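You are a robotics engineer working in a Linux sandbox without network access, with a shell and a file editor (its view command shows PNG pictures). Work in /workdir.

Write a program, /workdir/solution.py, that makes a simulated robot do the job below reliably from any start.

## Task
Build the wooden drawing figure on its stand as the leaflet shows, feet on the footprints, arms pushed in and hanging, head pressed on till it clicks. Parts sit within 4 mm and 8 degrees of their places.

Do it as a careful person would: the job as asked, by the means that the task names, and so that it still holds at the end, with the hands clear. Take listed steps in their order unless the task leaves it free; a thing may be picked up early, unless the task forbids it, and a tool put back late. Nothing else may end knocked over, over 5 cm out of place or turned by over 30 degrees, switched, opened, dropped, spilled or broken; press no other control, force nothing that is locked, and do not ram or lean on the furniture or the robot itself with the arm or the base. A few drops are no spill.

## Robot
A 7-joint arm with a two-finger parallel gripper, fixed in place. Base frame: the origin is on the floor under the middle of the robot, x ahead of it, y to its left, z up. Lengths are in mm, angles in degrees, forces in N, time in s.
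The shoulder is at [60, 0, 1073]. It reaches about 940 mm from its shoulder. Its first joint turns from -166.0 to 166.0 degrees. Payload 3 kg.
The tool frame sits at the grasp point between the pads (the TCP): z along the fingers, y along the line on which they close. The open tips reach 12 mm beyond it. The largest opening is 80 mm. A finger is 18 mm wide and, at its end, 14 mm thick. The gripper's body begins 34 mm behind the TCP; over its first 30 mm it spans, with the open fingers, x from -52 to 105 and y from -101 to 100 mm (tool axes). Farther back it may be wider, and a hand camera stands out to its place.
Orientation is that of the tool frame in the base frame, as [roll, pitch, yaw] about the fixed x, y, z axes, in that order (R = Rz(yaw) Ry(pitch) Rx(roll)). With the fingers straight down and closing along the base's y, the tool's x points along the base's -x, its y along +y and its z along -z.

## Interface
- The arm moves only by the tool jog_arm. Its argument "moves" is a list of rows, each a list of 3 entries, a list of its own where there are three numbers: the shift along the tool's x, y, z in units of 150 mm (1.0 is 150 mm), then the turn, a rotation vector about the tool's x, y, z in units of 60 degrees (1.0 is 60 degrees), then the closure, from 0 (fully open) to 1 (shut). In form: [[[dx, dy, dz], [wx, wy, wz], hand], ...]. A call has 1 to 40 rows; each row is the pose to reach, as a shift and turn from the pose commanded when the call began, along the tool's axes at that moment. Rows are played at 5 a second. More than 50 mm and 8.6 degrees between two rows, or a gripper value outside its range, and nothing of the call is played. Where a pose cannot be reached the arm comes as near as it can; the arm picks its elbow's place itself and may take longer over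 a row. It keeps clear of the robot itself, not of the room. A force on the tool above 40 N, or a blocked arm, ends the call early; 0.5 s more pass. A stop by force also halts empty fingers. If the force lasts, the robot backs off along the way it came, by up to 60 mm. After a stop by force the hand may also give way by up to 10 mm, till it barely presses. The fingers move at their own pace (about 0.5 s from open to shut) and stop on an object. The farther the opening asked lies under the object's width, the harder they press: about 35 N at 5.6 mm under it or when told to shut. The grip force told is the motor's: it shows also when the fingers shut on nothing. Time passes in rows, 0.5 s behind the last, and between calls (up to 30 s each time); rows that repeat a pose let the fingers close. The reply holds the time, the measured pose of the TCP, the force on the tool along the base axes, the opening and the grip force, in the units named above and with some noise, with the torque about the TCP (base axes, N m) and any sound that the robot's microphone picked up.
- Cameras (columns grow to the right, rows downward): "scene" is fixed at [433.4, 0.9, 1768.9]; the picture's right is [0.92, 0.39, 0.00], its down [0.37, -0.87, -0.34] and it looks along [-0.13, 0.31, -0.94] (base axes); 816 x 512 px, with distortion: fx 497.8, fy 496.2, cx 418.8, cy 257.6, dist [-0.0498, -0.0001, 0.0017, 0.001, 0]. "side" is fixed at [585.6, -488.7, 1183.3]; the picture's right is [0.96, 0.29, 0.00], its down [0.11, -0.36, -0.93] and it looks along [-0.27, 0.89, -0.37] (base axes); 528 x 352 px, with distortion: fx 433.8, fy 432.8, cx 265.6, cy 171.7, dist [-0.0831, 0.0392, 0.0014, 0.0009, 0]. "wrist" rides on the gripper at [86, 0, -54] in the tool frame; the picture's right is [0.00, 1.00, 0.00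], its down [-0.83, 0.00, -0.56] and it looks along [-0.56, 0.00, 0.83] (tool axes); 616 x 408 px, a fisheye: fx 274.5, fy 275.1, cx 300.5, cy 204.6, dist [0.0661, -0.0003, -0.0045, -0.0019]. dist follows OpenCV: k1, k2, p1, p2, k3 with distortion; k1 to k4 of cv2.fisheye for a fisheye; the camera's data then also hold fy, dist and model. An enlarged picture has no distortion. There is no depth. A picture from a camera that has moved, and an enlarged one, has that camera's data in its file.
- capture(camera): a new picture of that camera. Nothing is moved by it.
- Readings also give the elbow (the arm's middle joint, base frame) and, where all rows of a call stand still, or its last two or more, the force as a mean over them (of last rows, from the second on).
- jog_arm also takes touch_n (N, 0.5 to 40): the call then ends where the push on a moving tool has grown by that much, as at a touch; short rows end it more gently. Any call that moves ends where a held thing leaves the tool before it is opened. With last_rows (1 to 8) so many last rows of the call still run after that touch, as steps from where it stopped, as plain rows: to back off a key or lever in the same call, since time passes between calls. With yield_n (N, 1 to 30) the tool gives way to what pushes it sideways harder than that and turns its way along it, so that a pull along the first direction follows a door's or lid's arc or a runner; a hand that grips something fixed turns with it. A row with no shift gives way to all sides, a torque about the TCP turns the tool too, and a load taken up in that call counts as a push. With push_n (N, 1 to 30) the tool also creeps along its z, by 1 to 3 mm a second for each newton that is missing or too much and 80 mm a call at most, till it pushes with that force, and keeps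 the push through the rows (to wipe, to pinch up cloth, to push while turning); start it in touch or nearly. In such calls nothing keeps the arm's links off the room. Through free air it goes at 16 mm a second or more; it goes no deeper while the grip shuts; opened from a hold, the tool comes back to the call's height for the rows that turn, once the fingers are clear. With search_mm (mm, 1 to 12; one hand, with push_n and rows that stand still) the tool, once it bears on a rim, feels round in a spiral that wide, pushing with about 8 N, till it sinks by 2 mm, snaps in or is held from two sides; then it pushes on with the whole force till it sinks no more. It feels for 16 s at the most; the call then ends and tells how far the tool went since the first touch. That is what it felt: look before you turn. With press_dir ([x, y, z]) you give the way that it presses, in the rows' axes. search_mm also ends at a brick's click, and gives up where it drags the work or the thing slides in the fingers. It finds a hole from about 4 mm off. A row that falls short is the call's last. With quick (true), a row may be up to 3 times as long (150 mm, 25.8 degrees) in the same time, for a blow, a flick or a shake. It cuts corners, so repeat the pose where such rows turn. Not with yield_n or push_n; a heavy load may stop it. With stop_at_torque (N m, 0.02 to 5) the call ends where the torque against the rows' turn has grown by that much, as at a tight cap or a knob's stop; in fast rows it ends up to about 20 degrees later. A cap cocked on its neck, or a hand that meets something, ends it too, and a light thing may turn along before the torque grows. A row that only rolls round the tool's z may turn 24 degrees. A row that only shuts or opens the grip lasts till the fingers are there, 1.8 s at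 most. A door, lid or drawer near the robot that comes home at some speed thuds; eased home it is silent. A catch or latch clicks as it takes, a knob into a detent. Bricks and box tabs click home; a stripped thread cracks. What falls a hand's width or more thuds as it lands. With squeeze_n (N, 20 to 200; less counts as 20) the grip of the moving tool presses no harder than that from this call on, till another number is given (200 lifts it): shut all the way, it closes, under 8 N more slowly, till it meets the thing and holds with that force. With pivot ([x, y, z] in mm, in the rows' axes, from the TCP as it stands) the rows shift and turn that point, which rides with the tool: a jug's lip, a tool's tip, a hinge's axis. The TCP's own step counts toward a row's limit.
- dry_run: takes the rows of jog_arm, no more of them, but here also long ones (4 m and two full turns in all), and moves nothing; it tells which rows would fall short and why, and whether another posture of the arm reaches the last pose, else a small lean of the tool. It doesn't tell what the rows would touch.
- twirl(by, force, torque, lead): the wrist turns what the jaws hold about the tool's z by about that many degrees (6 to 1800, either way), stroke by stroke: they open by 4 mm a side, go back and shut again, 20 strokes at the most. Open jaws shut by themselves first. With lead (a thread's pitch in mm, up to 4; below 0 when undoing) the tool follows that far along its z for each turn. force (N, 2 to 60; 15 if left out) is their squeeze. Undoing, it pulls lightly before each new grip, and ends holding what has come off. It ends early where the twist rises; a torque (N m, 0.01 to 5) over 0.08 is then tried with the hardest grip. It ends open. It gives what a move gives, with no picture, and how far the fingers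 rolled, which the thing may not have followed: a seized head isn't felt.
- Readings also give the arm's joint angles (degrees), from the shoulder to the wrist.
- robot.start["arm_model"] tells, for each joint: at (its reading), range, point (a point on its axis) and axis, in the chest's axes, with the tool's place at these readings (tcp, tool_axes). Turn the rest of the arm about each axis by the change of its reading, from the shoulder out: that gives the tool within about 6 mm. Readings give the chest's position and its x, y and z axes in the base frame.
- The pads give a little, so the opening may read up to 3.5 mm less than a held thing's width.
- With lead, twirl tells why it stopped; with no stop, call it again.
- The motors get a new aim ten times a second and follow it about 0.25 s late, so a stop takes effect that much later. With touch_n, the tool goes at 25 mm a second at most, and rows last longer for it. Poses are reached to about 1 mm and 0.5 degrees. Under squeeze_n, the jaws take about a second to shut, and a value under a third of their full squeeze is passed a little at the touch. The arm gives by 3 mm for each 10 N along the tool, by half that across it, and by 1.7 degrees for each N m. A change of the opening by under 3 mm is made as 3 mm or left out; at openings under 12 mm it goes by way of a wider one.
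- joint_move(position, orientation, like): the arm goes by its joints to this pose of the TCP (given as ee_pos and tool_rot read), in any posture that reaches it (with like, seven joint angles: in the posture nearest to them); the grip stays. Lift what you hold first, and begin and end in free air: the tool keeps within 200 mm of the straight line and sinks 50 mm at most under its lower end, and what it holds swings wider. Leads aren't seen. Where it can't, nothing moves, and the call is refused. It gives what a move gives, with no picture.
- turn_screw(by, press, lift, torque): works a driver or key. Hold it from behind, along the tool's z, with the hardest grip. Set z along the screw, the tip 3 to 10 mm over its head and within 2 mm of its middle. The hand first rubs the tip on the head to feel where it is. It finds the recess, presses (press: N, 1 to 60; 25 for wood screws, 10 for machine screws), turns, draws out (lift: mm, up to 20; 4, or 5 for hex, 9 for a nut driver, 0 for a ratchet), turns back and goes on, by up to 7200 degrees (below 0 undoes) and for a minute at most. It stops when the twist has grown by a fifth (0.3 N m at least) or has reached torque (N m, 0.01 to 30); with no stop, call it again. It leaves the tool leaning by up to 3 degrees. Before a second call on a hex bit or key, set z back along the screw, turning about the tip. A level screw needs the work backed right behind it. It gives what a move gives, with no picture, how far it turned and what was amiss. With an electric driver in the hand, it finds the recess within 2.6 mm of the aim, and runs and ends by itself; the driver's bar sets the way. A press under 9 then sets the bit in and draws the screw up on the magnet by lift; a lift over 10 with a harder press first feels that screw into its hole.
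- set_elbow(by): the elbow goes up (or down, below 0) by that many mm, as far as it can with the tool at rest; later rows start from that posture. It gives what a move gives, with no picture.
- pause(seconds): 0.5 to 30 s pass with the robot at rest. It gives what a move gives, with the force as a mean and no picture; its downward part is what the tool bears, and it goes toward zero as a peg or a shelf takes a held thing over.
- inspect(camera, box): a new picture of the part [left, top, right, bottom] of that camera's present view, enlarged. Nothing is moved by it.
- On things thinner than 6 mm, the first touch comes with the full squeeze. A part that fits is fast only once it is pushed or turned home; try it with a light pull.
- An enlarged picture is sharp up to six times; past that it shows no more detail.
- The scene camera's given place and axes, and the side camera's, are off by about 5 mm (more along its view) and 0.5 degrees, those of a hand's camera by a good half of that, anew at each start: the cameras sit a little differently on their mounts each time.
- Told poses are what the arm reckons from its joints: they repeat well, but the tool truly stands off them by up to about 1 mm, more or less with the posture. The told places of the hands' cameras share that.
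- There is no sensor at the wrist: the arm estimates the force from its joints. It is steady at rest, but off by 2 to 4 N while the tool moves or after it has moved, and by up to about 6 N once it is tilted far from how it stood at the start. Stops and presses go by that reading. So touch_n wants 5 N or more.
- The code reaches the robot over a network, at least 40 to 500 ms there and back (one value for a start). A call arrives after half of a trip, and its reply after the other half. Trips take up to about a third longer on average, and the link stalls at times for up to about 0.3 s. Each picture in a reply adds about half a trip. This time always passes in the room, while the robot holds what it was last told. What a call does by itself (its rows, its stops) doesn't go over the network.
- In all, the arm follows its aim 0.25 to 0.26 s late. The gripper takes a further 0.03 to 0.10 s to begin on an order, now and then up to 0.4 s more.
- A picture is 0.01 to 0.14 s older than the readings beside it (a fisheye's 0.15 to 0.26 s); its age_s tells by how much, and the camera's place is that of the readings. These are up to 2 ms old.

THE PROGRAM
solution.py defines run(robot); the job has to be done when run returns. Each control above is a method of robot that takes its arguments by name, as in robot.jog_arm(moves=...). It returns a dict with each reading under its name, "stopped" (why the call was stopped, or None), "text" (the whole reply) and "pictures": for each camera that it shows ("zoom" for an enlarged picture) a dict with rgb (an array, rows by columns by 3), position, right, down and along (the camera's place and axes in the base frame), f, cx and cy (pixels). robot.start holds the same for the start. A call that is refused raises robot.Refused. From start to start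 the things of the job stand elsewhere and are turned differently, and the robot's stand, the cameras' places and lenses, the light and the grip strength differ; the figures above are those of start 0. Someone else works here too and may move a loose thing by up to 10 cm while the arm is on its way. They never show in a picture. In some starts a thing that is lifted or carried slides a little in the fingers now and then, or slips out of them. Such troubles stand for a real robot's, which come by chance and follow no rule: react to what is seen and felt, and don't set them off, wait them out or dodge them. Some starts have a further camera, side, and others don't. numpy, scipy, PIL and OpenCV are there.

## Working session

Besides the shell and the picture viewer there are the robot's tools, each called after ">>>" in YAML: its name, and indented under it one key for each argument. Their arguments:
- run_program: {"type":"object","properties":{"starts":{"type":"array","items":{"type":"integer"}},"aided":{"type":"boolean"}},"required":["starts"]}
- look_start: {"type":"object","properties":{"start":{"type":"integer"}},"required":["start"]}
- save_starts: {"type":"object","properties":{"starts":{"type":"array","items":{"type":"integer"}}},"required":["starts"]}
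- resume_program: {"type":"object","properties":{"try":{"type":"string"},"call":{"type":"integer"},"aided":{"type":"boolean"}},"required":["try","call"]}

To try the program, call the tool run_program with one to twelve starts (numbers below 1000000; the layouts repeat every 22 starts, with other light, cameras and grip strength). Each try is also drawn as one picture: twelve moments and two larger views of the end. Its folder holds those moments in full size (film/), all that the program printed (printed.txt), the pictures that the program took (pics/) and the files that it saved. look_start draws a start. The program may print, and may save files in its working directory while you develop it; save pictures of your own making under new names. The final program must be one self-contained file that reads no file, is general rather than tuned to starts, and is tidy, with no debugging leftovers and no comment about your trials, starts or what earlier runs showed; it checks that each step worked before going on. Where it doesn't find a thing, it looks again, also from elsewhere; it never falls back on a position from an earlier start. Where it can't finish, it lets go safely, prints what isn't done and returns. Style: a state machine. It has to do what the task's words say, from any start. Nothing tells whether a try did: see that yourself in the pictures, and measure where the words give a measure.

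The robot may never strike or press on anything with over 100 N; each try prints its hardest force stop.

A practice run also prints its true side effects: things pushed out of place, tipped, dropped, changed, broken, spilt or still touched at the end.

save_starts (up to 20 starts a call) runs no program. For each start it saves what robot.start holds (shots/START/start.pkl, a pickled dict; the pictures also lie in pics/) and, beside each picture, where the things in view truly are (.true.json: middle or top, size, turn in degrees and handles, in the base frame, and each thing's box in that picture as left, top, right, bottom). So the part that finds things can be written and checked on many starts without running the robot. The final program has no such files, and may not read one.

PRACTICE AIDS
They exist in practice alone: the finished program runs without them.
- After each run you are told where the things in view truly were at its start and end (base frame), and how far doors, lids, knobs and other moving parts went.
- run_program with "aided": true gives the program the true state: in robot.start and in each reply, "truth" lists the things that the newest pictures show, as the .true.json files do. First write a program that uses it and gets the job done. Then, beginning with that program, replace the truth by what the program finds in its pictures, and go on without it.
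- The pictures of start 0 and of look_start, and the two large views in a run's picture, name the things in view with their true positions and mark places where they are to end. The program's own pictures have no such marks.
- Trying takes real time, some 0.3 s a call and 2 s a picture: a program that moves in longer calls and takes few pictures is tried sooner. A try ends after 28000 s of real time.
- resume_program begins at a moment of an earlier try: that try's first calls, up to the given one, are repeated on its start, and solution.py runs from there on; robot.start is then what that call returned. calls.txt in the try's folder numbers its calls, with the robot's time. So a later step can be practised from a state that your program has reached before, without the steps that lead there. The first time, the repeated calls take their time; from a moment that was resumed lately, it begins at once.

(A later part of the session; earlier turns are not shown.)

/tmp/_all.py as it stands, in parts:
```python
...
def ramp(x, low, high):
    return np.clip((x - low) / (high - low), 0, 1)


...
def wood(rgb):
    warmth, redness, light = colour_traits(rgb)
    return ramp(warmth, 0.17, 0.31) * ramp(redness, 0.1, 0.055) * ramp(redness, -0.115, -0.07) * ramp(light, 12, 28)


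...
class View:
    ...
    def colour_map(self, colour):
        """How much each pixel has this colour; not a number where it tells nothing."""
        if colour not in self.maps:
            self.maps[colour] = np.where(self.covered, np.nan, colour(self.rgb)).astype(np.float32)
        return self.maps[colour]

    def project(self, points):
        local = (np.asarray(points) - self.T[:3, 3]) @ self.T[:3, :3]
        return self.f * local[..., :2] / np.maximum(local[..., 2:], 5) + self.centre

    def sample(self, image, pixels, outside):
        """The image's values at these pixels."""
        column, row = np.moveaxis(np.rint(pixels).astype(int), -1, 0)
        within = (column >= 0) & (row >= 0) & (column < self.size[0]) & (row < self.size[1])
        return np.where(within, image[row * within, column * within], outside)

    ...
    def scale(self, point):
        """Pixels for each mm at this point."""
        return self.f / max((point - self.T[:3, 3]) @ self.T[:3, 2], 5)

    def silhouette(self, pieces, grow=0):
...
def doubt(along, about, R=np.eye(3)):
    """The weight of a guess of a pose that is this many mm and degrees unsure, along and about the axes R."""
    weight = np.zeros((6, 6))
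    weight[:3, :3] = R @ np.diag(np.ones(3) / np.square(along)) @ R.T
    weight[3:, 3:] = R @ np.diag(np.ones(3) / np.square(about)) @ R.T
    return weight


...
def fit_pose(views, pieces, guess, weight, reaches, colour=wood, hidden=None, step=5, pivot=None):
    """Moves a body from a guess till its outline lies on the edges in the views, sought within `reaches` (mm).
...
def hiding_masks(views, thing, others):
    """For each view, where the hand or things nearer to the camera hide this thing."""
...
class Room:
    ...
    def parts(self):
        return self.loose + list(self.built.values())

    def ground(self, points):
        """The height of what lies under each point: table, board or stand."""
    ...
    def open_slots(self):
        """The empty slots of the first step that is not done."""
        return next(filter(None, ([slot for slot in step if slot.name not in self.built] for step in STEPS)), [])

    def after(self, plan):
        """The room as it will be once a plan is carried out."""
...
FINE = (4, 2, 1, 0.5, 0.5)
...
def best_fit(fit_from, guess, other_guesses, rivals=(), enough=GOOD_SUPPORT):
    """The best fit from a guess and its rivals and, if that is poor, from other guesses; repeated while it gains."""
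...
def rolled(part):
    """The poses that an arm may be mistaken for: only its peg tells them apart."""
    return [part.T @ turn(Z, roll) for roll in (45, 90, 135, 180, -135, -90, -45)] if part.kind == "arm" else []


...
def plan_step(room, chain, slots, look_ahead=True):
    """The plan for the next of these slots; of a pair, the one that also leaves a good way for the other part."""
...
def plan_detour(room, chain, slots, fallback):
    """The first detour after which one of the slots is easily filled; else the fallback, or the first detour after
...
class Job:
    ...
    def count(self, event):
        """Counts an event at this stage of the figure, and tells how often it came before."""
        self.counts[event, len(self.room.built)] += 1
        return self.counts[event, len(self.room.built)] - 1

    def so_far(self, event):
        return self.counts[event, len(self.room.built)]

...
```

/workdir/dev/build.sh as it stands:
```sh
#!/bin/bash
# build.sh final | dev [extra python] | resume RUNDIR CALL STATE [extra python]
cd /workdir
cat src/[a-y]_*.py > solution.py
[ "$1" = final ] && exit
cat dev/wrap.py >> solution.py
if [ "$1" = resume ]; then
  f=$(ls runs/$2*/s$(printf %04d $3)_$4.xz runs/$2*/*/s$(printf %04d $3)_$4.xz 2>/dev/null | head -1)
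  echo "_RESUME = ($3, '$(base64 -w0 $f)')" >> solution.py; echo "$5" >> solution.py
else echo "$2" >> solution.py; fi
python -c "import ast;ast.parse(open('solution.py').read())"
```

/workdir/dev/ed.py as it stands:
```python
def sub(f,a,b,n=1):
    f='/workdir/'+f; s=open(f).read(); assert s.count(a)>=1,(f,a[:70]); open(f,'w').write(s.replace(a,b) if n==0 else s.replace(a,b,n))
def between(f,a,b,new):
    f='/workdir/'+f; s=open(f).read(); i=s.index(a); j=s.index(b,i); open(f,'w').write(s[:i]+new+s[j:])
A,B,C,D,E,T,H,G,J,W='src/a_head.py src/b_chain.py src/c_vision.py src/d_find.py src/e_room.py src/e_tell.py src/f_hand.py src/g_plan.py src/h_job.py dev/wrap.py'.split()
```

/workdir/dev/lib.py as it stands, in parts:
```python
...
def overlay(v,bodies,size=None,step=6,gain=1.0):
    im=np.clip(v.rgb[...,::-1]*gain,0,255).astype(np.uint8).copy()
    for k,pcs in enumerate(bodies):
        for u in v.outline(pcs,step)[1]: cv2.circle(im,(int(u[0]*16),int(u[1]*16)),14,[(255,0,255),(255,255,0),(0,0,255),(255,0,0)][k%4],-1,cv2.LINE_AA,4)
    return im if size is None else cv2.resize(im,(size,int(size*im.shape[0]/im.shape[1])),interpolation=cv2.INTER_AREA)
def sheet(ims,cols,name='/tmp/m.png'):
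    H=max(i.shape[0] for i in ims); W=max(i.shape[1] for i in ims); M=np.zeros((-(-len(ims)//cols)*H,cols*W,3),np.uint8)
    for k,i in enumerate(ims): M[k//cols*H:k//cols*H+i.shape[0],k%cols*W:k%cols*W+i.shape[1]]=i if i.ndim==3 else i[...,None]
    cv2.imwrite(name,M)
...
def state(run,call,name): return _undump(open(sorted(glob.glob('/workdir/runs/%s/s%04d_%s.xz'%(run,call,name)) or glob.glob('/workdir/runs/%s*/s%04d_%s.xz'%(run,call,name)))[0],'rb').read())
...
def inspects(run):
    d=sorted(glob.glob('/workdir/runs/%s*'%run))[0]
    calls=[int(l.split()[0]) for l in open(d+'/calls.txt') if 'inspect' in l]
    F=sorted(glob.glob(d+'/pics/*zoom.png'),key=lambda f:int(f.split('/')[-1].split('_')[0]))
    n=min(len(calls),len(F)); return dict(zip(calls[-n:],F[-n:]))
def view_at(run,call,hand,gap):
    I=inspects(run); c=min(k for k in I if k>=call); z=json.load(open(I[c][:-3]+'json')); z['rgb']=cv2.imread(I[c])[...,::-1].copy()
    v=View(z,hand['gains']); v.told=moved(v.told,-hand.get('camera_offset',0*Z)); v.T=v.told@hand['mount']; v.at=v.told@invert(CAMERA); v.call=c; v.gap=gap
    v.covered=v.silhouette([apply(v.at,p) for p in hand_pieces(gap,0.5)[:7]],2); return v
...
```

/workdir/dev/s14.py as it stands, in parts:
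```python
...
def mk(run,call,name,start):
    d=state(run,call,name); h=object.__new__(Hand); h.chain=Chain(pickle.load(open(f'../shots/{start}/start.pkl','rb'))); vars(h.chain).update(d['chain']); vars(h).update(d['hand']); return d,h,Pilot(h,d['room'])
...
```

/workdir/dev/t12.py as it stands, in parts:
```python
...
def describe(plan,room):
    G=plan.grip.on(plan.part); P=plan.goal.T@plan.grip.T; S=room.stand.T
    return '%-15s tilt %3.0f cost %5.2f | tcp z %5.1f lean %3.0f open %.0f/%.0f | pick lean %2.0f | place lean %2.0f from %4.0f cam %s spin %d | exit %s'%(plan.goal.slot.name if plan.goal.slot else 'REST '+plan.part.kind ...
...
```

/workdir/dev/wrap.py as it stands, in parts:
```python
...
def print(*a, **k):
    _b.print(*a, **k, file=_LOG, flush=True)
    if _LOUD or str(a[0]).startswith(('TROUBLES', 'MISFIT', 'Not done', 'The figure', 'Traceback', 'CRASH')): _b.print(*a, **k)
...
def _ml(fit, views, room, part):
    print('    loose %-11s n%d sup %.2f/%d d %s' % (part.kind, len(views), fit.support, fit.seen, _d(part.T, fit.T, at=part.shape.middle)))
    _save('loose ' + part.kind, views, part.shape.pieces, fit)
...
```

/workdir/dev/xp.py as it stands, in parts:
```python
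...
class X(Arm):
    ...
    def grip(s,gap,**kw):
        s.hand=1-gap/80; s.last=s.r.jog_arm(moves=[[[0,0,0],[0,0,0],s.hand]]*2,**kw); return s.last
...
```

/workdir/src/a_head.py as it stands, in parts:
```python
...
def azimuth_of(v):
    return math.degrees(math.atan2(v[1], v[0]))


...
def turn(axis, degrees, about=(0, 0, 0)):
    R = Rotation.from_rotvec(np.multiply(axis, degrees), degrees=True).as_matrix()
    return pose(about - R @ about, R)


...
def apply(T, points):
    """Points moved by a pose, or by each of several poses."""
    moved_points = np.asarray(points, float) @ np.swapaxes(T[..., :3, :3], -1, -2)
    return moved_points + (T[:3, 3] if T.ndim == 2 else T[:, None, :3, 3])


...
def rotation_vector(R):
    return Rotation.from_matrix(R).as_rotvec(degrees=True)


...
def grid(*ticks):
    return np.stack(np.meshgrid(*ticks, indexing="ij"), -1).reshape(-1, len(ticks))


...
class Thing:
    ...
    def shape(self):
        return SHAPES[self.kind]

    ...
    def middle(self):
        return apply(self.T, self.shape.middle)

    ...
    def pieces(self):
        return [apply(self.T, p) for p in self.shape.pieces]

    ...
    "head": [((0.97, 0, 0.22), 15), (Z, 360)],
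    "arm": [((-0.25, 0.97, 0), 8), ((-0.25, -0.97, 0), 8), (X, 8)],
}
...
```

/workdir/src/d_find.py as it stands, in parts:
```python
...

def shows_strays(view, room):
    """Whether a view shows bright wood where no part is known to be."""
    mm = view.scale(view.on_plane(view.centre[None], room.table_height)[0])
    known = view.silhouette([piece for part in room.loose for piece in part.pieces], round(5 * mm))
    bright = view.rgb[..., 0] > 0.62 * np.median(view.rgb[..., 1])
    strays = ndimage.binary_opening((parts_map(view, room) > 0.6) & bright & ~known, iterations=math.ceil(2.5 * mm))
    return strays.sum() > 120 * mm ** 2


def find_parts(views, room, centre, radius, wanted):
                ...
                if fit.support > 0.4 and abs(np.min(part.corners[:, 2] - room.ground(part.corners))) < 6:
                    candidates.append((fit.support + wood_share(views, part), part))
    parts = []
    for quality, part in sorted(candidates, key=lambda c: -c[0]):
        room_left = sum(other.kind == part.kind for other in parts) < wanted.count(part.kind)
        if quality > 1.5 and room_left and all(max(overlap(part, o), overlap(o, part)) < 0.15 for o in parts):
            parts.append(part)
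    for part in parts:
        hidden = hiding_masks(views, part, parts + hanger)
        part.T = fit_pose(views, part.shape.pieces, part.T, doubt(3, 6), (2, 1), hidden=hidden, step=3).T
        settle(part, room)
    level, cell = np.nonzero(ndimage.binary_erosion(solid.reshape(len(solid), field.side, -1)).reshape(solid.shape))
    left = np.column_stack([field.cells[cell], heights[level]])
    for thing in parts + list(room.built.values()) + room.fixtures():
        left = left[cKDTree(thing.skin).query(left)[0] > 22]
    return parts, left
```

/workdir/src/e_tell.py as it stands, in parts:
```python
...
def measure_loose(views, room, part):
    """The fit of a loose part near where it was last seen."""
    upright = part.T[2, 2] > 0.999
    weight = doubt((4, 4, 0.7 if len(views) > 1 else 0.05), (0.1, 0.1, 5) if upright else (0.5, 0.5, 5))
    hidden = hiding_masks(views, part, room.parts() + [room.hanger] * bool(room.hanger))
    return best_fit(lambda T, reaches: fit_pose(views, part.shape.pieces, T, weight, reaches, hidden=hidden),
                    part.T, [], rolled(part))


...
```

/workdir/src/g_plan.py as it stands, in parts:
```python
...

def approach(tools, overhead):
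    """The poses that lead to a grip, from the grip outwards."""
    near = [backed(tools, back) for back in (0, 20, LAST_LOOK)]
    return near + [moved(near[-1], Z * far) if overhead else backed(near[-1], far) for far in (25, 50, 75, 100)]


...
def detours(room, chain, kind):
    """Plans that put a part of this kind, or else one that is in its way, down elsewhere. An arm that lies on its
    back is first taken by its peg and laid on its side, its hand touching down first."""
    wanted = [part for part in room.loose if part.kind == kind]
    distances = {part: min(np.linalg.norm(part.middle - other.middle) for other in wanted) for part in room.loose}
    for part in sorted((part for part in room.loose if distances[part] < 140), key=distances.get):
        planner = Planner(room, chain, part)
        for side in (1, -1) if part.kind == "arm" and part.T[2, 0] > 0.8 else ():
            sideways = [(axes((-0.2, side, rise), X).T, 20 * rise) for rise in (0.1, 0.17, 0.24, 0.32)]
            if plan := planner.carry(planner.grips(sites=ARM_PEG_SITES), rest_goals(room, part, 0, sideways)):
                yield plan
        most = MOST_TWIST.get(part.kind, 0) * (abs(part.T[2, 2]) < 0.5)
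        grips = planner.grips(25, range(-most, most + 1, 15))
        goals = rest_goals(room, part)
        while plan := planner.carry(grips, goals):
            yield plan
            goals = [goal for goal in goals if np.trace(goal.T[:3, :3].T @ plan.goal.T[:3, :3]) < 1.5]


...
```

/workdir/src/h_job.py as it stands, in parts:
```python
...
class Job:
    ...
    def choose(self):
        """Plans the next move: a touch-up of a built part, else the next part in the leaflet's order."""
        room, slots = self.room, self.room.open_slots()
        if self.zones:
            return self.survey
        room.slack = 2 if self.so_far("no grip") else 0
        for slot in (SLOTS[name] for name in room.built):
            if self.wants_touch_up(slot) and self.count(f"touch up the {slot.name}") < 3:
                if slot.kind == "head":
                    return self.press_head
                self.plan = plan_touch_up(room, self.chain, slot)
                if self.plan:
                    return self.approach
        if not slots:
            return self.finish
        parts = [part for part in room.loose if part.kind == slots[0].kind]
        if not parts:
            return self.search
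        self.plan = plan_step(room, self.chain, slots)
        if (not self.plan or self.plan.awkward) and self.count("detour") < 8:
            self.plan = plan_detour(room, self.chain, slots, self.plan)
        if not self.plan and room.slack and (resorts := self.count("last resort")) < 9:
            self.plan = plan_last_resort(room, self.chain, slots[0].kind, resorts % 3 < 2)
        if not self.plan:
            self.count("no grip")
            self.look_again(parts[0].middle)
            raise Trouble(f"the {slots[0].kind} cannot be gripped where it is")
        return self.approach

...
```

View /tmp/m.png

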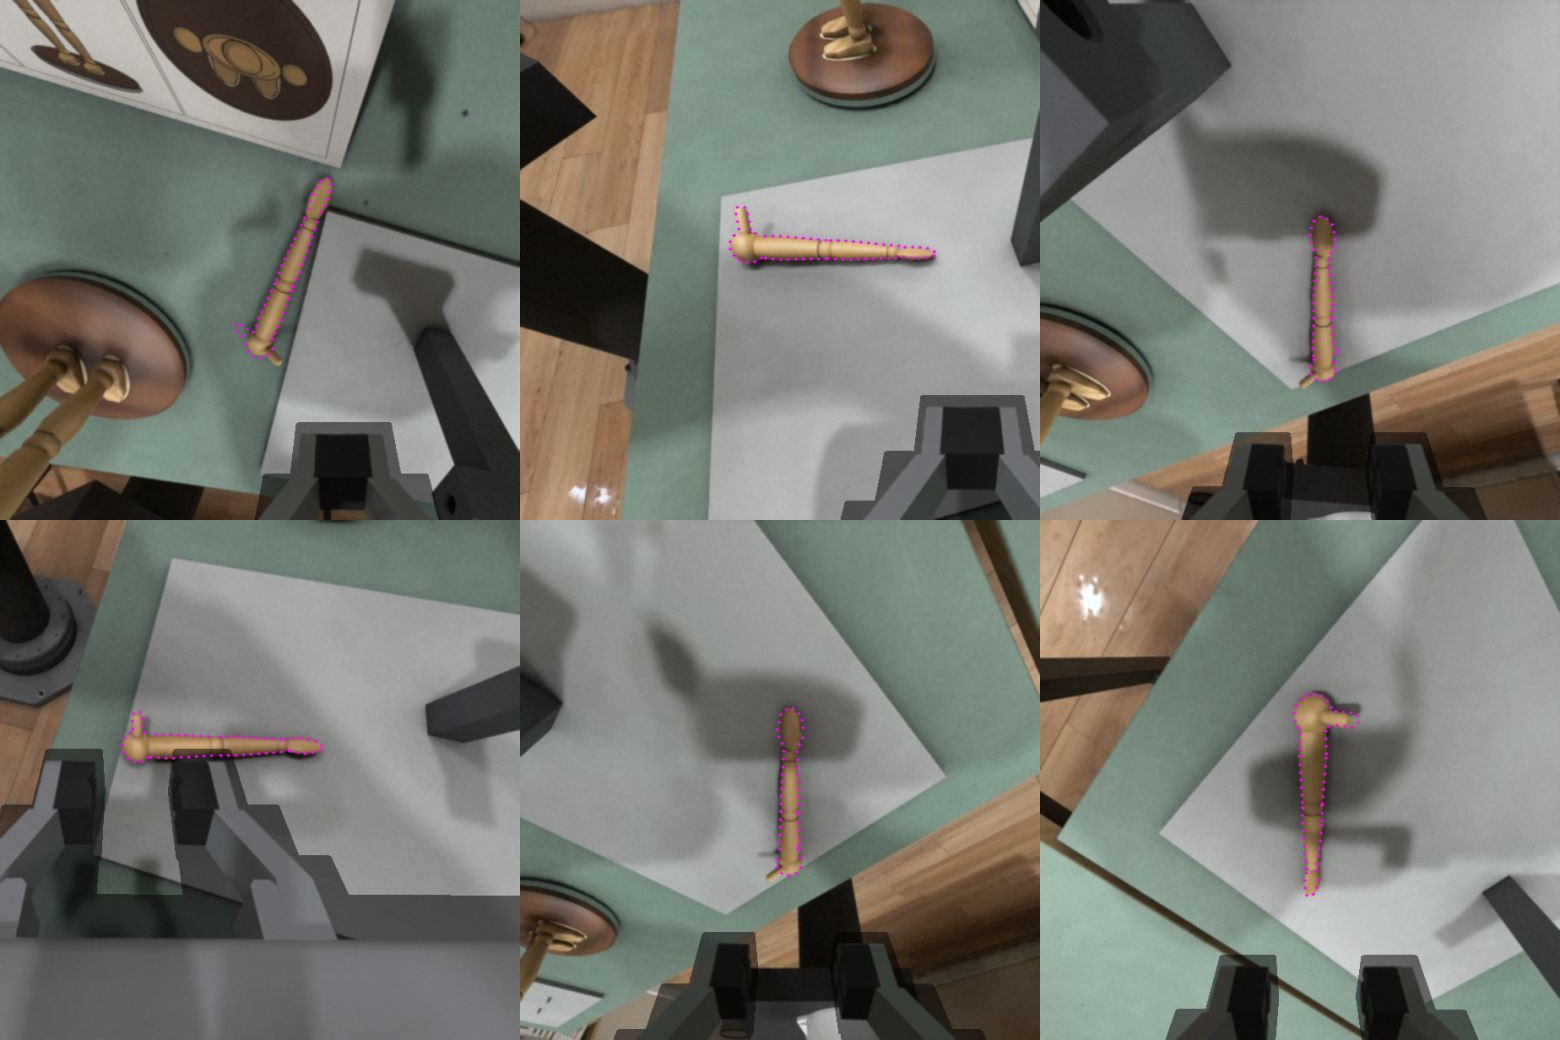

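```bash
cd /workdir; sed -n '/^class View/,/^def doubt/p' src/c_vision.py; sed -n '/^def view_at/,$p' dev/lib.py; sed -n '/^def parts_map/,/^def resting_att/p' src/d_find.py
```

```text
class View:
    """A picture without distortion, with its camera's pose; `covered` marks where the hand is in the way."""

    def __init__(self, picture, gains):
        rgb, self.f = picture["rgb"], picture["f"]
        self.centre = np.array([picture["cx"], picture["cy"]], float)
        self.size = np.array(rgb.shape[1::-1])
        if any(picture.get("dist", ())):
            K = np.array([[self.f, 0, self.centre[0]], [0, picture["fy"], self.centre[1]], [0, 0, 1]])
            plain = np.array([[self.f, 0, self.centre[0]], [0, self.f, self.centre[1]], [0, 0, 1]])
            rgb = cv2.undistort(rgb, K, np.array(picture["dist"], float), None, plain)
        self.gains = white_balance(rgb, gains)
        self.rgb = cv2.GaussianBlur(balanced(rgb, self.gains), (0, 0), 0.8)
        self.told = self.T = camera_pose(picture)
        self.covered = np.zeros(rgb.shape[:2], bool)
        self.maps = {}

    def colour_map(self, colour):
        """How much each pixel has this colour; not a number where it tells nothing."""
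        if colour not in self.maps:
            self.maps[colour] = np.where(self.covered, np.nan, colour(self.rgb)).astype(np.float32)
        return self.maps[colour]

    def project(self, points):
        local = (np.asarray(points) - self.T[:3, 3]) @ self.T[:3, :3]
        return self.f * local[..., :2] / np.maximum(local[..., 2:], 5) + self.centre

    def sample(self, image, pixels, outside):
        """The image's values at these pixels."""
        column, row = np.moveaxis(np.rint(pixels).astype(int), -1, 0)
        within = (column >= 0) & (row >= 0) & (column < self.size[0]) & (row < self.size[1])
        return np.where(within, image[row * within, column * within], outside)

    def on_plane(self, pixels, height):
        rays = np.column_stack([(pixels - self.centre) / self.f, np.ones(len(pixels))]) @ self.T[:3, :3].T
        return self.T[:3, 3] + rays * ((height - self.T[2, 3]) / np.minimum(rays[:, 2:], -1e-3))

    def scale(self, point):
        """Pixels for each mm at this point."""
        return self.f / max((point - self.T[:3, 3]) @ self.T[:3, 2], 5)

    def silhouette(self, pieces, grow=0):
        mask = np.zeros(self.covered.shape, np.uint8)
        for piece in pieces:
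            if ((piece - self.T[:3, 3]) @ self.T[:3, 2]).max() > 5:
                hull = cv2.convexHull(np.rint(np.clip(self.project(piece), -2e4, 2e4) * 8).astype(np.int32))
                cv2.fillConvexPoly(mask, hull, 1, shift=3)
        if grow:
            mask = cv2.dilate(mask, cv2.getStructuringElement(cv2.MORPH_ELLIPSE, (2 * grow + 1,) * 2))
        return mask > 0

    def outline(self, pieces, step):
        """Points on the outline of a body, with their pixels and outward normals in the picture."""
        found, polygons = [], []
        for number, piece in enumerate(pieces):
            pixels = self.project(piece)
            hull = cv2.convexHull(pixels.astype(np.float32), returnPoints=False)[:, 0]
            if len(hull) < 3:
                continue
            sides = pixels[np.roll(hull, -1)] - pixels[hull]
            lengths = np.linalg.norm(sides, axis=1) + 1e-9
            normals = sides[:, ::-1] * [1, -1] / lengths[:, None]
            ends = np.cumsum(lengths)
            stations = np.arange(step / 2, min(ends[-1], 1500 * step), step)
            side = np.searchsorted(ends, stations)
            back = ((ends[side] - stations) / lengths[side])[:, None]
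            points = piece[hull[side]] * back + piece[np.roll(hull, -1)[side]] * (1 - back)
            found.append(np.column_stack([points, normals[side], np.full(len(side), number)]))
            polygons.append((number, normals, np.sum(normals * pixels[hull], 1)))
        found = np.vstack(found + [np.zeros((0, 6))])
        points, normals, owner = found[:, :3], found[:, 3:5], found[:, 5]
        pixels = self.project(points)
        free = np.ones(len(points), bool)
        for number, sides, offsets in polygons:
            free &= (owner == number) | (((pixels + normals) @ sides.T - offsets).max(1) > 0)
        return points[free], pixels[free], normals[free]

    def edges(self, pixels, normals, reach, colour):
        """Along each normal, the offset to the likeliest edge of a body of this colour, and how clear it is."""
        steps = np.arange(-reach - 4, reach + 5)
        line = (pixels[:, None] + steps[:, None] * normals[:, None]).astype(np.float32)
        rgb = cv2.remap(self.rgb, line[..., 0], line[..., 1], cv2.INTER_LINEAR, borderMode=cv2.BORDER_REPLICATE)
        likeness, level = colour(rgb), np.log(rgb + 30)
        i, rows = np.arange(4, len(steps) - 4), np.arange(len(pixels))
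        jump = level[:, i + 1] - level[:, i - 1]
        change = np.linalg.norm(jump - 0.6 * jump.mean(2, keepdims=True), axis=2)
        inner, outer = (likeness[:, i - 2] + likeness[:, i - 3]) / 2, (likeness[:, i + 3] + likeness[:, i + 4]) / 2
        clear = inner * (1 - 0.8 * outer) * change / (change + 0.06)
        best = np.argmax(clear * np.exp(-0.5 * (steps[i] / reach) ** 2), 1)
        at = i[best]
        first, last = rgb[rows, at - 3], rgb[rows, at + 3]
        span = (first - last)[:, None]
        share = np.sum((rgb[rows[:, None], at[:, None] + np.arange(-2, 3)] - last[:, None]) * span, 2)
        share = np.clip(share / (np.sum(span ** 2, 2) + 1e-6), 0, 1)
        return steps[at] - 2.5 + share.sum(1), clear[rows, best]

    def match(self, pieces, reach, colour, hidden, step):
        """Outline points that can be seen, their normals, the offsets to the edges and the edges' clearness."""
        points, pixels, normals = self.outline(pieces, step)
        seen = ~(self.sample(hidden, pixels - 3 * normals, True) | self.sample(hidden, pixels + 3 * normals, True))
        if not seen.any():
            return points[seen], normals[seen], np.zeros(0), np.zeros(0)
        return (points[seen], normals[seen]) + self.edges(pixels[seen], normals[seen], reach, colour)

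    def pull(self, points, normals):
        """How many pixels each point moves along its normal for each mm that it moves in the room."""
        local = (points - self.T[:3, 3]) @ self.T[:3, :3]
        slope = np.column_stack([normals, -np.sum(normals * local[:, :2], 1) / local[:, 2]])
        return (slope * (self.f / local[:, 2:])) @ self.T[:3, :3].T


def doubt(along, about, R=np.eye(3)):
def view_at(run,call,hand,gap):
    I=inspects(run); c=min(k for k in I if k>=call); z=json.load(open(I[c][:-3]+'json')); z['rgb']=cv2.imread(I[c])[...,::-1].copy()
    v=View(z,hand['gains']); v.told=moved(v.told,-hand.get('camera_offset',0*Z)); v.T=v.told@hand['mount']; v.at=v.told@invert(CAMERA); v.call=c; v.gap=gap
    v.covered=v.silhouette([apply(v.at,p) for p in hand_pieces(gap,0.5)[:7]],2); return v
def _with_built(self,part,slot): return self.after(Plan(part,None,Goal(None,0,slot),None,0))
Room.with_built=_with_built
Room.slack=0
def parts_map(view, room):
    """Where a view shows the parts' wood; not a number where they would be hidden or like what is behind them."""
    likeness = wood(view.rgb)
    pixels = grid(*[np.arange(0, n, 4) + 1.5 for n in view.size[::-1]])[:, ::-1]
    beside = room.table.depth(view.on_plane(pixels, room.table_height)) < 10
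    beside = cv2.resize(beside.reshape(-(-view.size[::-1] // 4)).astype(np.uint8), view.size, None, 0, 0, 0) > 0
    if (floor := beside & (likeness > 0.1)).any():
        _, redness, light = colour_traits(view.rgb)
        beside &= (redness > np.median(redness[floor]) - 0.035) | (light < np.median(light[floor]))
    woody = beside | view.silhouette(room.leaflet.pieces + room.stand.pieces, 3)
    woody |= view.silhouette([piece for part in room.built.values() for piece in part.pieces], 3)
    hiding = view.silhouette(room.hanger.pieces, 2) if room.hanger else False
    return np.where(view.covered | (woody & (likeness > 0.1)) | (hiding & (likeness < 0.5)), np.nan, likeness)


def resting_attitudes(kind, up, step, height):
```

```bash
cd /workdir; cat > /tmp/e3.py <<'EOF'
exec(open('/workdir/dev/ed.py').read())
sub(D,'''def shows_strays(''','''def with_true_roll(views, room, part, hidden):
    """A loose part's pose; a lying arm's is rolled about its length till its peg covers the most wood."""
    if part.kind != "arm":
        return part.T
    rolls = np.arange(-180, 180, 5)
    poses = np.array([part.T @ turn(Z, roll) for roll in rolls])
    pegs = apply(poses, grid(np.arange(12, 27, 2), (-1.5, 1.5), (-1.5, 1.5)))
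    merit = -0.05 * ramp(np.abs(rolls), 0, 45) - ramp((room.ground(pegs) - pegs[..., 2]).max(1), 1, 5)
    for view, mask in zip(views, hidden):
        body = view.silhouette(part.pieces[:1] + part.pieces[2:], 1)
        evidence = np.where(mask | body, 0, np.nan_to_num(view.colour_map(wood) - 0.4))
        merit += view.sample(evidence, view.project(pegs), 0).mean(1)
    return poses[merit.argmax()]


def shows_strays(''')
sub(D,'''        hidden = hiding_masks(views, part, parts + hanger)
''','''        hidden = hiding_masks(views, part, parts + hanger)
        part.T = with_true_roll(views, room, part, hidden)
''')
EOF
python /tmp/e3.py; cd dev; cat > s39.py <<'EOF'
from s14 import *
import re
ims=[]
for f in sorted(glob.glob('/workdir/runs/04[378]*/log.txt')+glob.glob('/workdir/runs/03[678]*/log.txt')):
    run=f.split('/')[3]; st=int(run.split('start')[1])%22
    I=inspects(run)
    for x in sorted(glob.glob(f'/workdir/runs/{run}/s*_approach.xz')):
        call=int(x.split('/')[-1][1:5]); d=state(run,call,'approach'); part=d['plan'].part; room=d['room']
        if part.kind!='arm' or part not in room.loose or not any(k>=call for k in I): continue
        v=view_at(run,call,d['hand'],d['plan'].grip.opening)
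        if v.call>call+15: continue
        hidden=hiding_masks([v],part,room.parts()+[room.hanger]*bool(room.hanger))
        w=doubt((4,4,.05),(.5,.5,5)); fit=fit_pose([v],part.shape.pieces,part.T,w,FINE,hidden=hidden)
        if fit.support<.5: continue
        p=Thing('arm',fit.T); T=with_true_roll([v],room,p,hidden); r=rotation_vector(fit.T[:3,:3].T@T[:3,:3])[2]
        roll=lambda T:round(azimuth_of(T[2,:3]))
        print(run,call,'roll',roll(fit.T),'->',roll(T),'sup %.2f'%fit.support,'<<<'*(abs(r)>12))
        if abs(r)>12:
            im=overlay(v,[p.pieces[1:2],Thing('arm',T).pieces[1:2]],step=4); u=v.project(T[:3,3]).astype(int); R=int(45*v.scale(T[:3,3])); im=cv2.copyMakeBorder(im,R,R,R,R,0)[max(u[1],0):u[1]+2*R,max(u[0],0):u[0]+2*R]
            if im.size: im=cv2.resize(im,(220,220)); cv2.putText(im,'%s %d'%(run[:3]+run[9:],call),(2,14),0,.5,(0,0,255)); ims.append(im)
sheet(ims,6)
EOF
python s39.py > /tmp/o.txt; grep -c . /tmp/o.txt; grep '<<<' /tmp/o.txt; awk '{print $4}' /tmp/o.txt | sort -n | uniq -c | awk '{printf "%s:%s ",$2,$1}'
```

```text
0Traceback (most recent call last):
  File "/workdir/dev/s39.py", line 17, in <module>
    print(run,call,'roll',roll(fit.T),'->',roll(T),'sup %.2f'%fit.support,'<<<'*(abs(r)>12))
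                                                                          ~~~~~^^~~~~~~~~~~
TypeError: can't multiply sequence by non-int of type 'numpy.bool'
```

View /tmp/m.png

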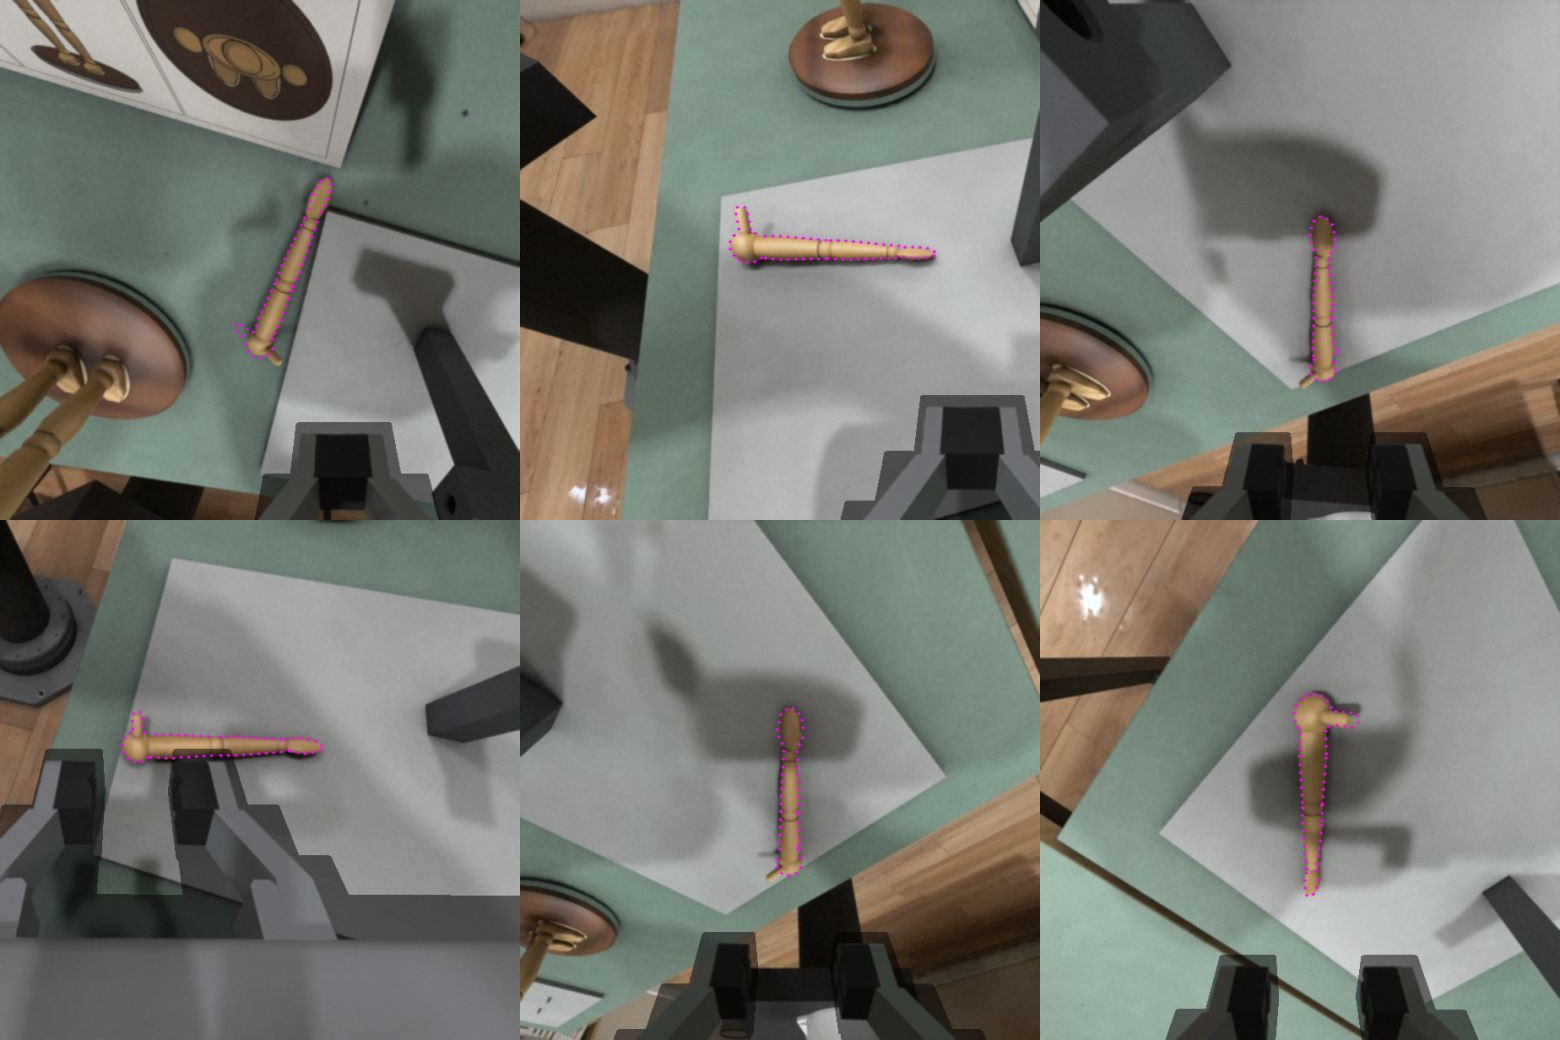

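```bash
cd /workdir/dev; sed -i "s/'<<<'\*(abs(r)>12)/'<<<'*int(abs(r)>12)/" s39.py; python s39.py > /tmp/o.txt; grep -c . /tmp/o.txt; grep '<<<' /tmp/o.txt; awk '{print $4}' /tmp/o.txt | sort -n | uniq -c | awk '{printf "%s:%s ",$2,$1}'
```

```text
70
043_start23 782 roll 66 -> 101 sup 0.85 <<<
043_start31 1123 roll 144 -> 129 sup 0.87 <<<
048_start34 1024 roll -121 -> 44 sup 0.88 <<<
048_start34 1176 roll 0 -> -30 sup 0.77 <<<
048_start34 1263 roll -69 -> -44 sup 0.80 <<<
048_start34 1269 roll 156 -> -49 sup 0.81 <<<
048_start34 1344 roll -1 -> -51 sup 0.84 <<<
048_start34 1439 roll -15 -> -30 sup 0.84 <<<
048_start34 1445 roll 165 -> -45 sup 0.90 <<<
048_start34 1455 roll -59 -> -44 sup 0.80 <<<
048_start34 1465 roll 166 -> -44 sup 0.90 <<<
-126:1 -121:1 -84:2 -69:1 -59:1 -46:1 -45:1 -42:1 -15:1 -2:1 -1:1 0:1 7:2 13:2 14:2 16:2 18:1 19:2 21:2 62:1 66:1 74:1 87:1 90:1 92:1 95:1 98:1 99:1 100:1 102:2 104:1 105:3 106:3 107:1 108:3 109:3 110:5 111:3 121:1 126:4 127:1 144:1 156:1 165:1 166:1 
```

View /tmp/m.png

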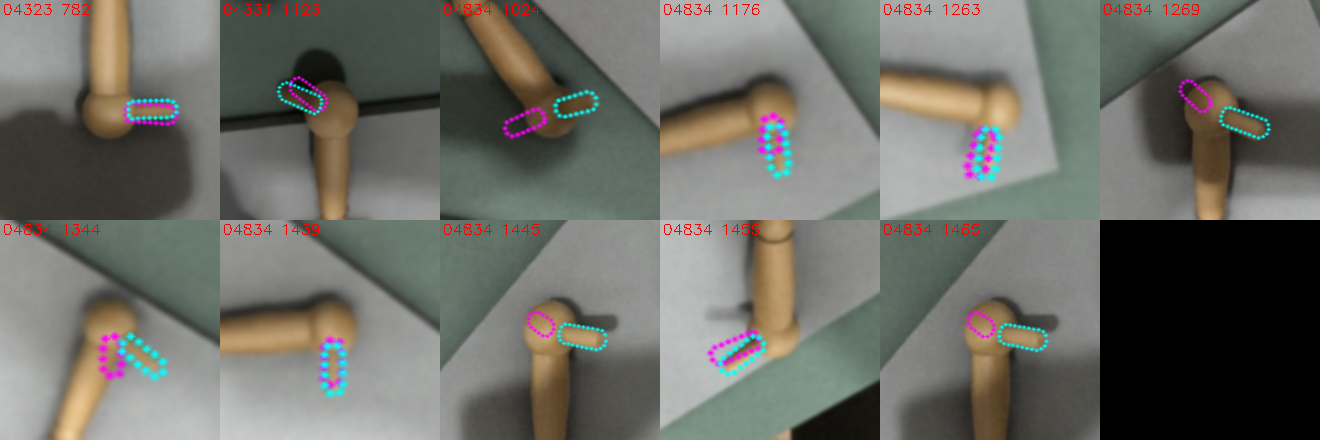

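```bash
cd /workdir; cat > /tmp/e4.py <<'EOF'
exec(open('/workdir/dev/ed.py').read())
sub(T,'''    return best_fit(lambda T, reaches: fit_pose(views, part.shape.pieces, T, weight, reaches, hidden=hidden),
                    part.T, [], rolled(part))
''','''
    def fit_from(T, reaches):
        fit = fit_pose(views, part.shape.pieces, T, weight, reaches, hidden=hidden)
        T = with_true_roll(views, room, Thing(part.kind, fit.T), hidden)
        return fit if T is fit.T else fit_pose(views, part.shape.pieces, T, weight, FINE[1:], hidden=hidden)

    return best_fit(fit_from, part.T, [])
''')
sub(G,'part.T[2, 0] > 0.8','part.T[2, 0] > 0.3')
sub(G,'''An arm that lies on its
    back is first taken by its peg and laid on its side, its hand touching down first."""''','''An arm whose peg points
    up is first taken by the peg and laid on its side, its hand touching down first."""''')
sub(A,'''(X, 8)],''','''(X, 8), ((0.7, 0.7, 0), 8), ((0.7, -0.7, 0), 8)],''')
EOF
python /tmp/e4.py; awk 'length>120' src/*.py; cd dev; cat > s40.py <<'EOF'
from s14 import *
run='048_start34'
for call,r in ((1167,-45),(1255,-45),(1430,-45),(1013,44)):
    x=[int(f.split('/')[-1][1:5]) for f in sorted(glob.glob(f'/workdir/runs/{run}/s*_choose.xz'))]; call=min(x,key=lambda c:abs(c-call-8))
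    d,h,P=mk(run,call,'choose',12); room=d['room']; slots=room.open_slots(); t=time.time(); p=room.loose[0]
    p.T=p.T@turn(Z,azimuth_of(p.T[2,:3])-r)
    print(run,call,[(p.middle.round().tolist(),p.T[2,:3].round(2).tolist()) for p in room.loose],[s.name for s in slots],room.slack,{k:v for k,v in d['counts'].items() if k[1]==9})
    plan=plan_step(room,h.chain,slots); print('  direct',plan and describe(plan,room),round(time.time()-t))
    if not plan or plan.awkward:
        p=plan_detour(room,h.chain,slots,plan); print('  detour',p and describe(p,room),p and p.goal.T[2].round(2),round(time.time()-t))
        if p and not p.goal.slot: s=plan_step(room.after(p),h.chain,slots,False); print('  then',describe(s,room))
EOF
python s40.py
```

```text
048_start34 1176 [([589.0, 185.0, 762.0], [0.71, -0.71, 0.05])] ['left arm'] 2 {('touch up the right arm', 9): 1, ('detour', 9): 9, ('setback', 9): 6, ('no grip', 9): 1, ('strays', 9): 2, ('last resort', 9): 3}
  direct None 1
  detour REST arm        tilt  87 cost  3.06 | tcp z   0.0 lean  90 open 7/23 | pick lean  6 | place lean 52 from  -19 cam up spin 0 | exit (array([ 0.,  0., 50.]), 0, False) [ -0.2   -0.98   0.1  768.01] 4
  then left arm        tilt  84 cost  1.72 | tcp z -53.1 lean  70 open 14/30 | pick lean 14 | place lean 36 from   71 cam up spin 35 | exit (array([ 0.,  0., 50.]), 0, False)
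048_start34 1263 [([583.0, 175.0, 763.0], [0.71, -0.71, 0.03])] ['left arm'] 2 {('touch up the right arm', 9): 1, ('detour', 9): 11, ('setback', 9): 7, ('no grip', 9): 1, ('strays', 9): 2, ('last resort', 9): 5}
  direct left arm        tilt  88 cost  8.48 | tcp z -89.4 lean 100 open 12/28 | pick lean 12 | place lean 51 from  153 cam down spin 75 | exit (array([  0.,   0., 150.]), 0, False) 2
  detour REST arm        tilt  88 cost  2.93 | tcp z   0.0 lean  90 open 7/23 | pick lean 25 | place lean 32 from  126 cam up spin 0 | exit (array([ 0.,  0., 50.]), 0, False) [ -0.2   -0.98   0.1  767.52] 5
  then left arm        tilt  84 cost  1.70 | tcp z -53.1 lean  70 open 14/30 | pick lean 14 | place lean 36 from   71 cam up spin 35 | exit (array([ 0.,  0., 50.]), 0, False)
048_start34 1439 [([637.0, 109.0, 762.0], [0.71, -0.71, 0.04])] ['left arm'] 2 {('touch up the right arm', 9): 1, ('detour', 9): 14, ('setback', 9): 11, ('no grip', 9): 1, ('strays', 9): 3, ('last resort', 9): 6, ('replan', 9): 3}
  direct left arm        tilt  88 cost  9.21 | tcp z -77.4 lean 100 open 14/30 | pick lean 12 | place lean 46 from  165 cam down spin 90 | exit (array([ 0.,  0., 50.]), 0, False) 1
  detour REST arm        tilt  88 cost  2.90 | tcp z   0.0 lean  90 open 7/23 | pick lean  6 | place lean 52 from  -19 cam up spin 0 | exit (array([ 0.,  0., 50.]), 0, False) [ -0.2   -0.98   0.1  767.89] 5
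  then left arm        tilt  84 cost  1.72 | tcp z -53.1 lean  70 open 14/30 | pick lean 14 | place lean 36 from   71 cam up spin 35 | exit (array([ 0.,  0., 50.]), 0, False)
048_start34 1024 [([644.0, 358.0, 754.0], [0.72, 0.69, 0.08])] ['left arm'] 2 {('touch up the right arm', 9): 1, ('detour', 9): 6, ('setback', 9): 5, ('no grip', 9): 1, ('strays', 9): 2, ('last resort', 9): 1}
  direct None 0
  detour None None 1
```

```bash
cd /workdir; cat > /tmp/e5.py <<'EOF'
exec(open('/workdir/dev/ed.py').read())
sub(J,'''        if (not self.plan or self.plan.awkward) and self.count("detour") < 8:
            self.plan = plan_detour(room, self.chain, slots, self.plan)
''','''        if (not self.plan or self.plan.awkward) and self.so_far("detour") < 10:
            self.plan = plan_detour(room, self.chain, slots, self.plan)
            if self.plan and not self.plan.goal.slot:
                self.count("detour")
''')
EOF
python /tmp/e5.py; dev/build.sh resume 047_start34 840 choose
```

```text
(no output)
```

>>> resume_program:
  try: "047_start34"
  call: 840

```text
start 34: the program ran to its end; ended at 1422 s after 220 calls; force stops 0; side effects: none; picture: runs/049_start34/film.png
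truly, at the start (base frame, mm): figure stand middle [463.0, 385.0, 761.0], turned -47.0 degrees; wooden lower leg middle [171.0, 565.0, 799.0], turned 52.0 degrees; wooden thigh middle [42.0, 711.0, 753.0], turned -101.0 degrees; wooden arm middle [610.0, 249.0, 756.0], turned 156.0 degrees; wooden lower leg middle [233.0, 629.0, 799.0], turned -70.0 degrees; wooden thigh middle [326.0, 699.0, 791.0], turned -108.0 degrees; wooden arm middle [809.0, 238.0, 752.0], turned -16.0 degrees; wooden hip block middle [685.0, 171.0, 784.0], turned -60.0 degrees; wooden waist ball middle [130.0, 536.0, 758.0], turned 139.0 degrees; wooden chest block middle [555.0, 153.0, 786.0], turned 148.0 degrees; wooden head middle [736.0, 110.0, 762.0], turned -121.0 degrees; body parts board middle [666.0, 189.0, 820.0], turned -46.0 degrees
truly, at the end (base frame, mm): figure stand middle [463.0, 385.0, 761.0], turned -47.0 degrees; wooden lower leg middle [466.0, 365.0, 812.0], turned -47.0 degrees; wooden thigh middle [475.0, 373.0, 888.0], turned 143.0 degrees; wooden arm middle [442.0, 408.0, 954.0], turned -46.0 degrees; wooden lower leg middle [443.0, 389.0, 812.0], turned -46.0 degrees; wooden thigh middle [451.0, 398.0, 888.0], turned -34.0 degrees; wooden arm middle [487.0, 362.0, 954.0], turned 134.0 degrees; wooden hip block middle [464.0, 385.0, 952.0], turned -46.0 degrees; wooden waist ball middle [464.0, 386.0, 960.0], turned -32.0 degrees; wooden chest block middle [464.0, 385.0, 1006.0], turned 134.0 degrees; wooden head middle [464.0, 385.0, 1057.0], turned -57.0 degrees
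TROUBLES ['844 approach: something has been moved', '882 take: the jaws did not close on the arm']
MISFIT {'left lower leg': [-0.0, -0.1], 'right lower leg': [-0.0, 0.6], 'right thigh': [0.9, 0.0], 'left thigh': [0.3, 0.0], 'hip block': [-0.7, 0.4], 'waist ball': [-0.2, 0.0], 'chest block': [0.5, 0.3], 'head': [-0.4, 0.0], 'right arm': [0.0, -0.0], 'left arm': [0.4, 0.3]}
The figure is built.
```

```bash
cd /workdir; grep -E "TROUBLE|PLAN|heard|parts|loose|held|strays" runs/049_start34/log.txt | cut -c1-170 | head -30; sed -n '1,12p' runs/049_start34/calls.txt | cut -c1-100 >/dev/null; grep -E "^(87[6-9]|88[0-5]) " runs/049_start34/calls.txt | cut -c1-260; cd runs/049_start34; python - <<'EOF'
import cv2,glob,numpy as np
F=sorted(glob.glob('f08*_loose*'))
ims=[cv2.imread(f)[:,-520:] for f in F[:3]]
cv2.imwrite('/tmp/m.png',np.hstack(ims))
EOF
```

```text
  PLAN REST arm tilt 90 cost 4.23 | z -28.6 open 17/33 tw 0 over | pick lean 10 | place lean 10 from 65 cam up spin 0 | exit [  0.   0. 120.]
  PLAN REST arm tilt 87 cost 3.01 | z 0.0 open 7/23 tw 0 | pick lean 29 | place lean 52 from -38 cam up spin 0 | exit [ 0.  0. 50.]
    loose arm         n1 sup 0.99/98 d [-0.2 -0.8  0.2] [ 4.8  1.4 -0.3]
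    strays seen
  TROUBLE approach: something has been moved
    parts [('arm', [641, 100, 763], 87)] strays 0
  PLAN REST arm tilt 87 cost 4.04 | z 0.0 open 7/23 tw 0 | pick lean 31 | place lean 52 from -38 cam up spin 0 | exit [ 0.  0. 50.]
    loose arm         n1 sup 0.97/101 d [-0.6 -0.7 -0. ] [ 0.  -0.1 -0.5]
    strays seen
    loose arm         n2 sup 0.94/322 d [-0.2  2.  -1.2] [-14.2  -4.6  -0.9]
  TROUBLE take: the jaws did not close on the arm
    parts [('arm', [648, 67, 756], 89)] strays 0
  PLAN left arm tilt 89 cost 1.75 | z -43.0 open 16/32 tw 0 | pick lean 9 | place lean 37 from 68 cam up spin 45 | exit [ 0.  0. 50.]
    loose arm         n1 sup 0.97/101 d [-0.4  0.7 -0.7] [ 4.9  0.9 -0.1]
    strays seen
    loose arm         n2 sup 0.95/364 d [0.3 0.2 0.1] [-1.3 -0.6  0.2]
    held  arm         sup 0.92/284 d [-0.6 -0.4  0.2] [-0.1  0.2 -0. ] gap 14.0
    held  arm         sup 0.97/305 d [ 4.5 -0.  -1.4] [ 0.1 -0.  -0. ] gap 13.7
  PLAN left arm tilt 4 cost 1.72 | z -40.5 open 16/32 tw 0 | pick lean 53 | place lean 50 from 4 cam down spin 0 | exit 
TROUBLES ['844 approach: something has been moved', '882 take: the jaws did not close on the arm']
876 1174.2 s jog_arm
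877 1175.4 s pause
878 1175.5 s inspect
879 1177.4 s jog_arm
880 1179.7 s jog_arm
881 1181.1 s jog_arm
882 1182.4 s jog_arm
883 1183.6 s jog_arm
884 1185.8 s jog_arm
885 1187.5 s jog_arm
```

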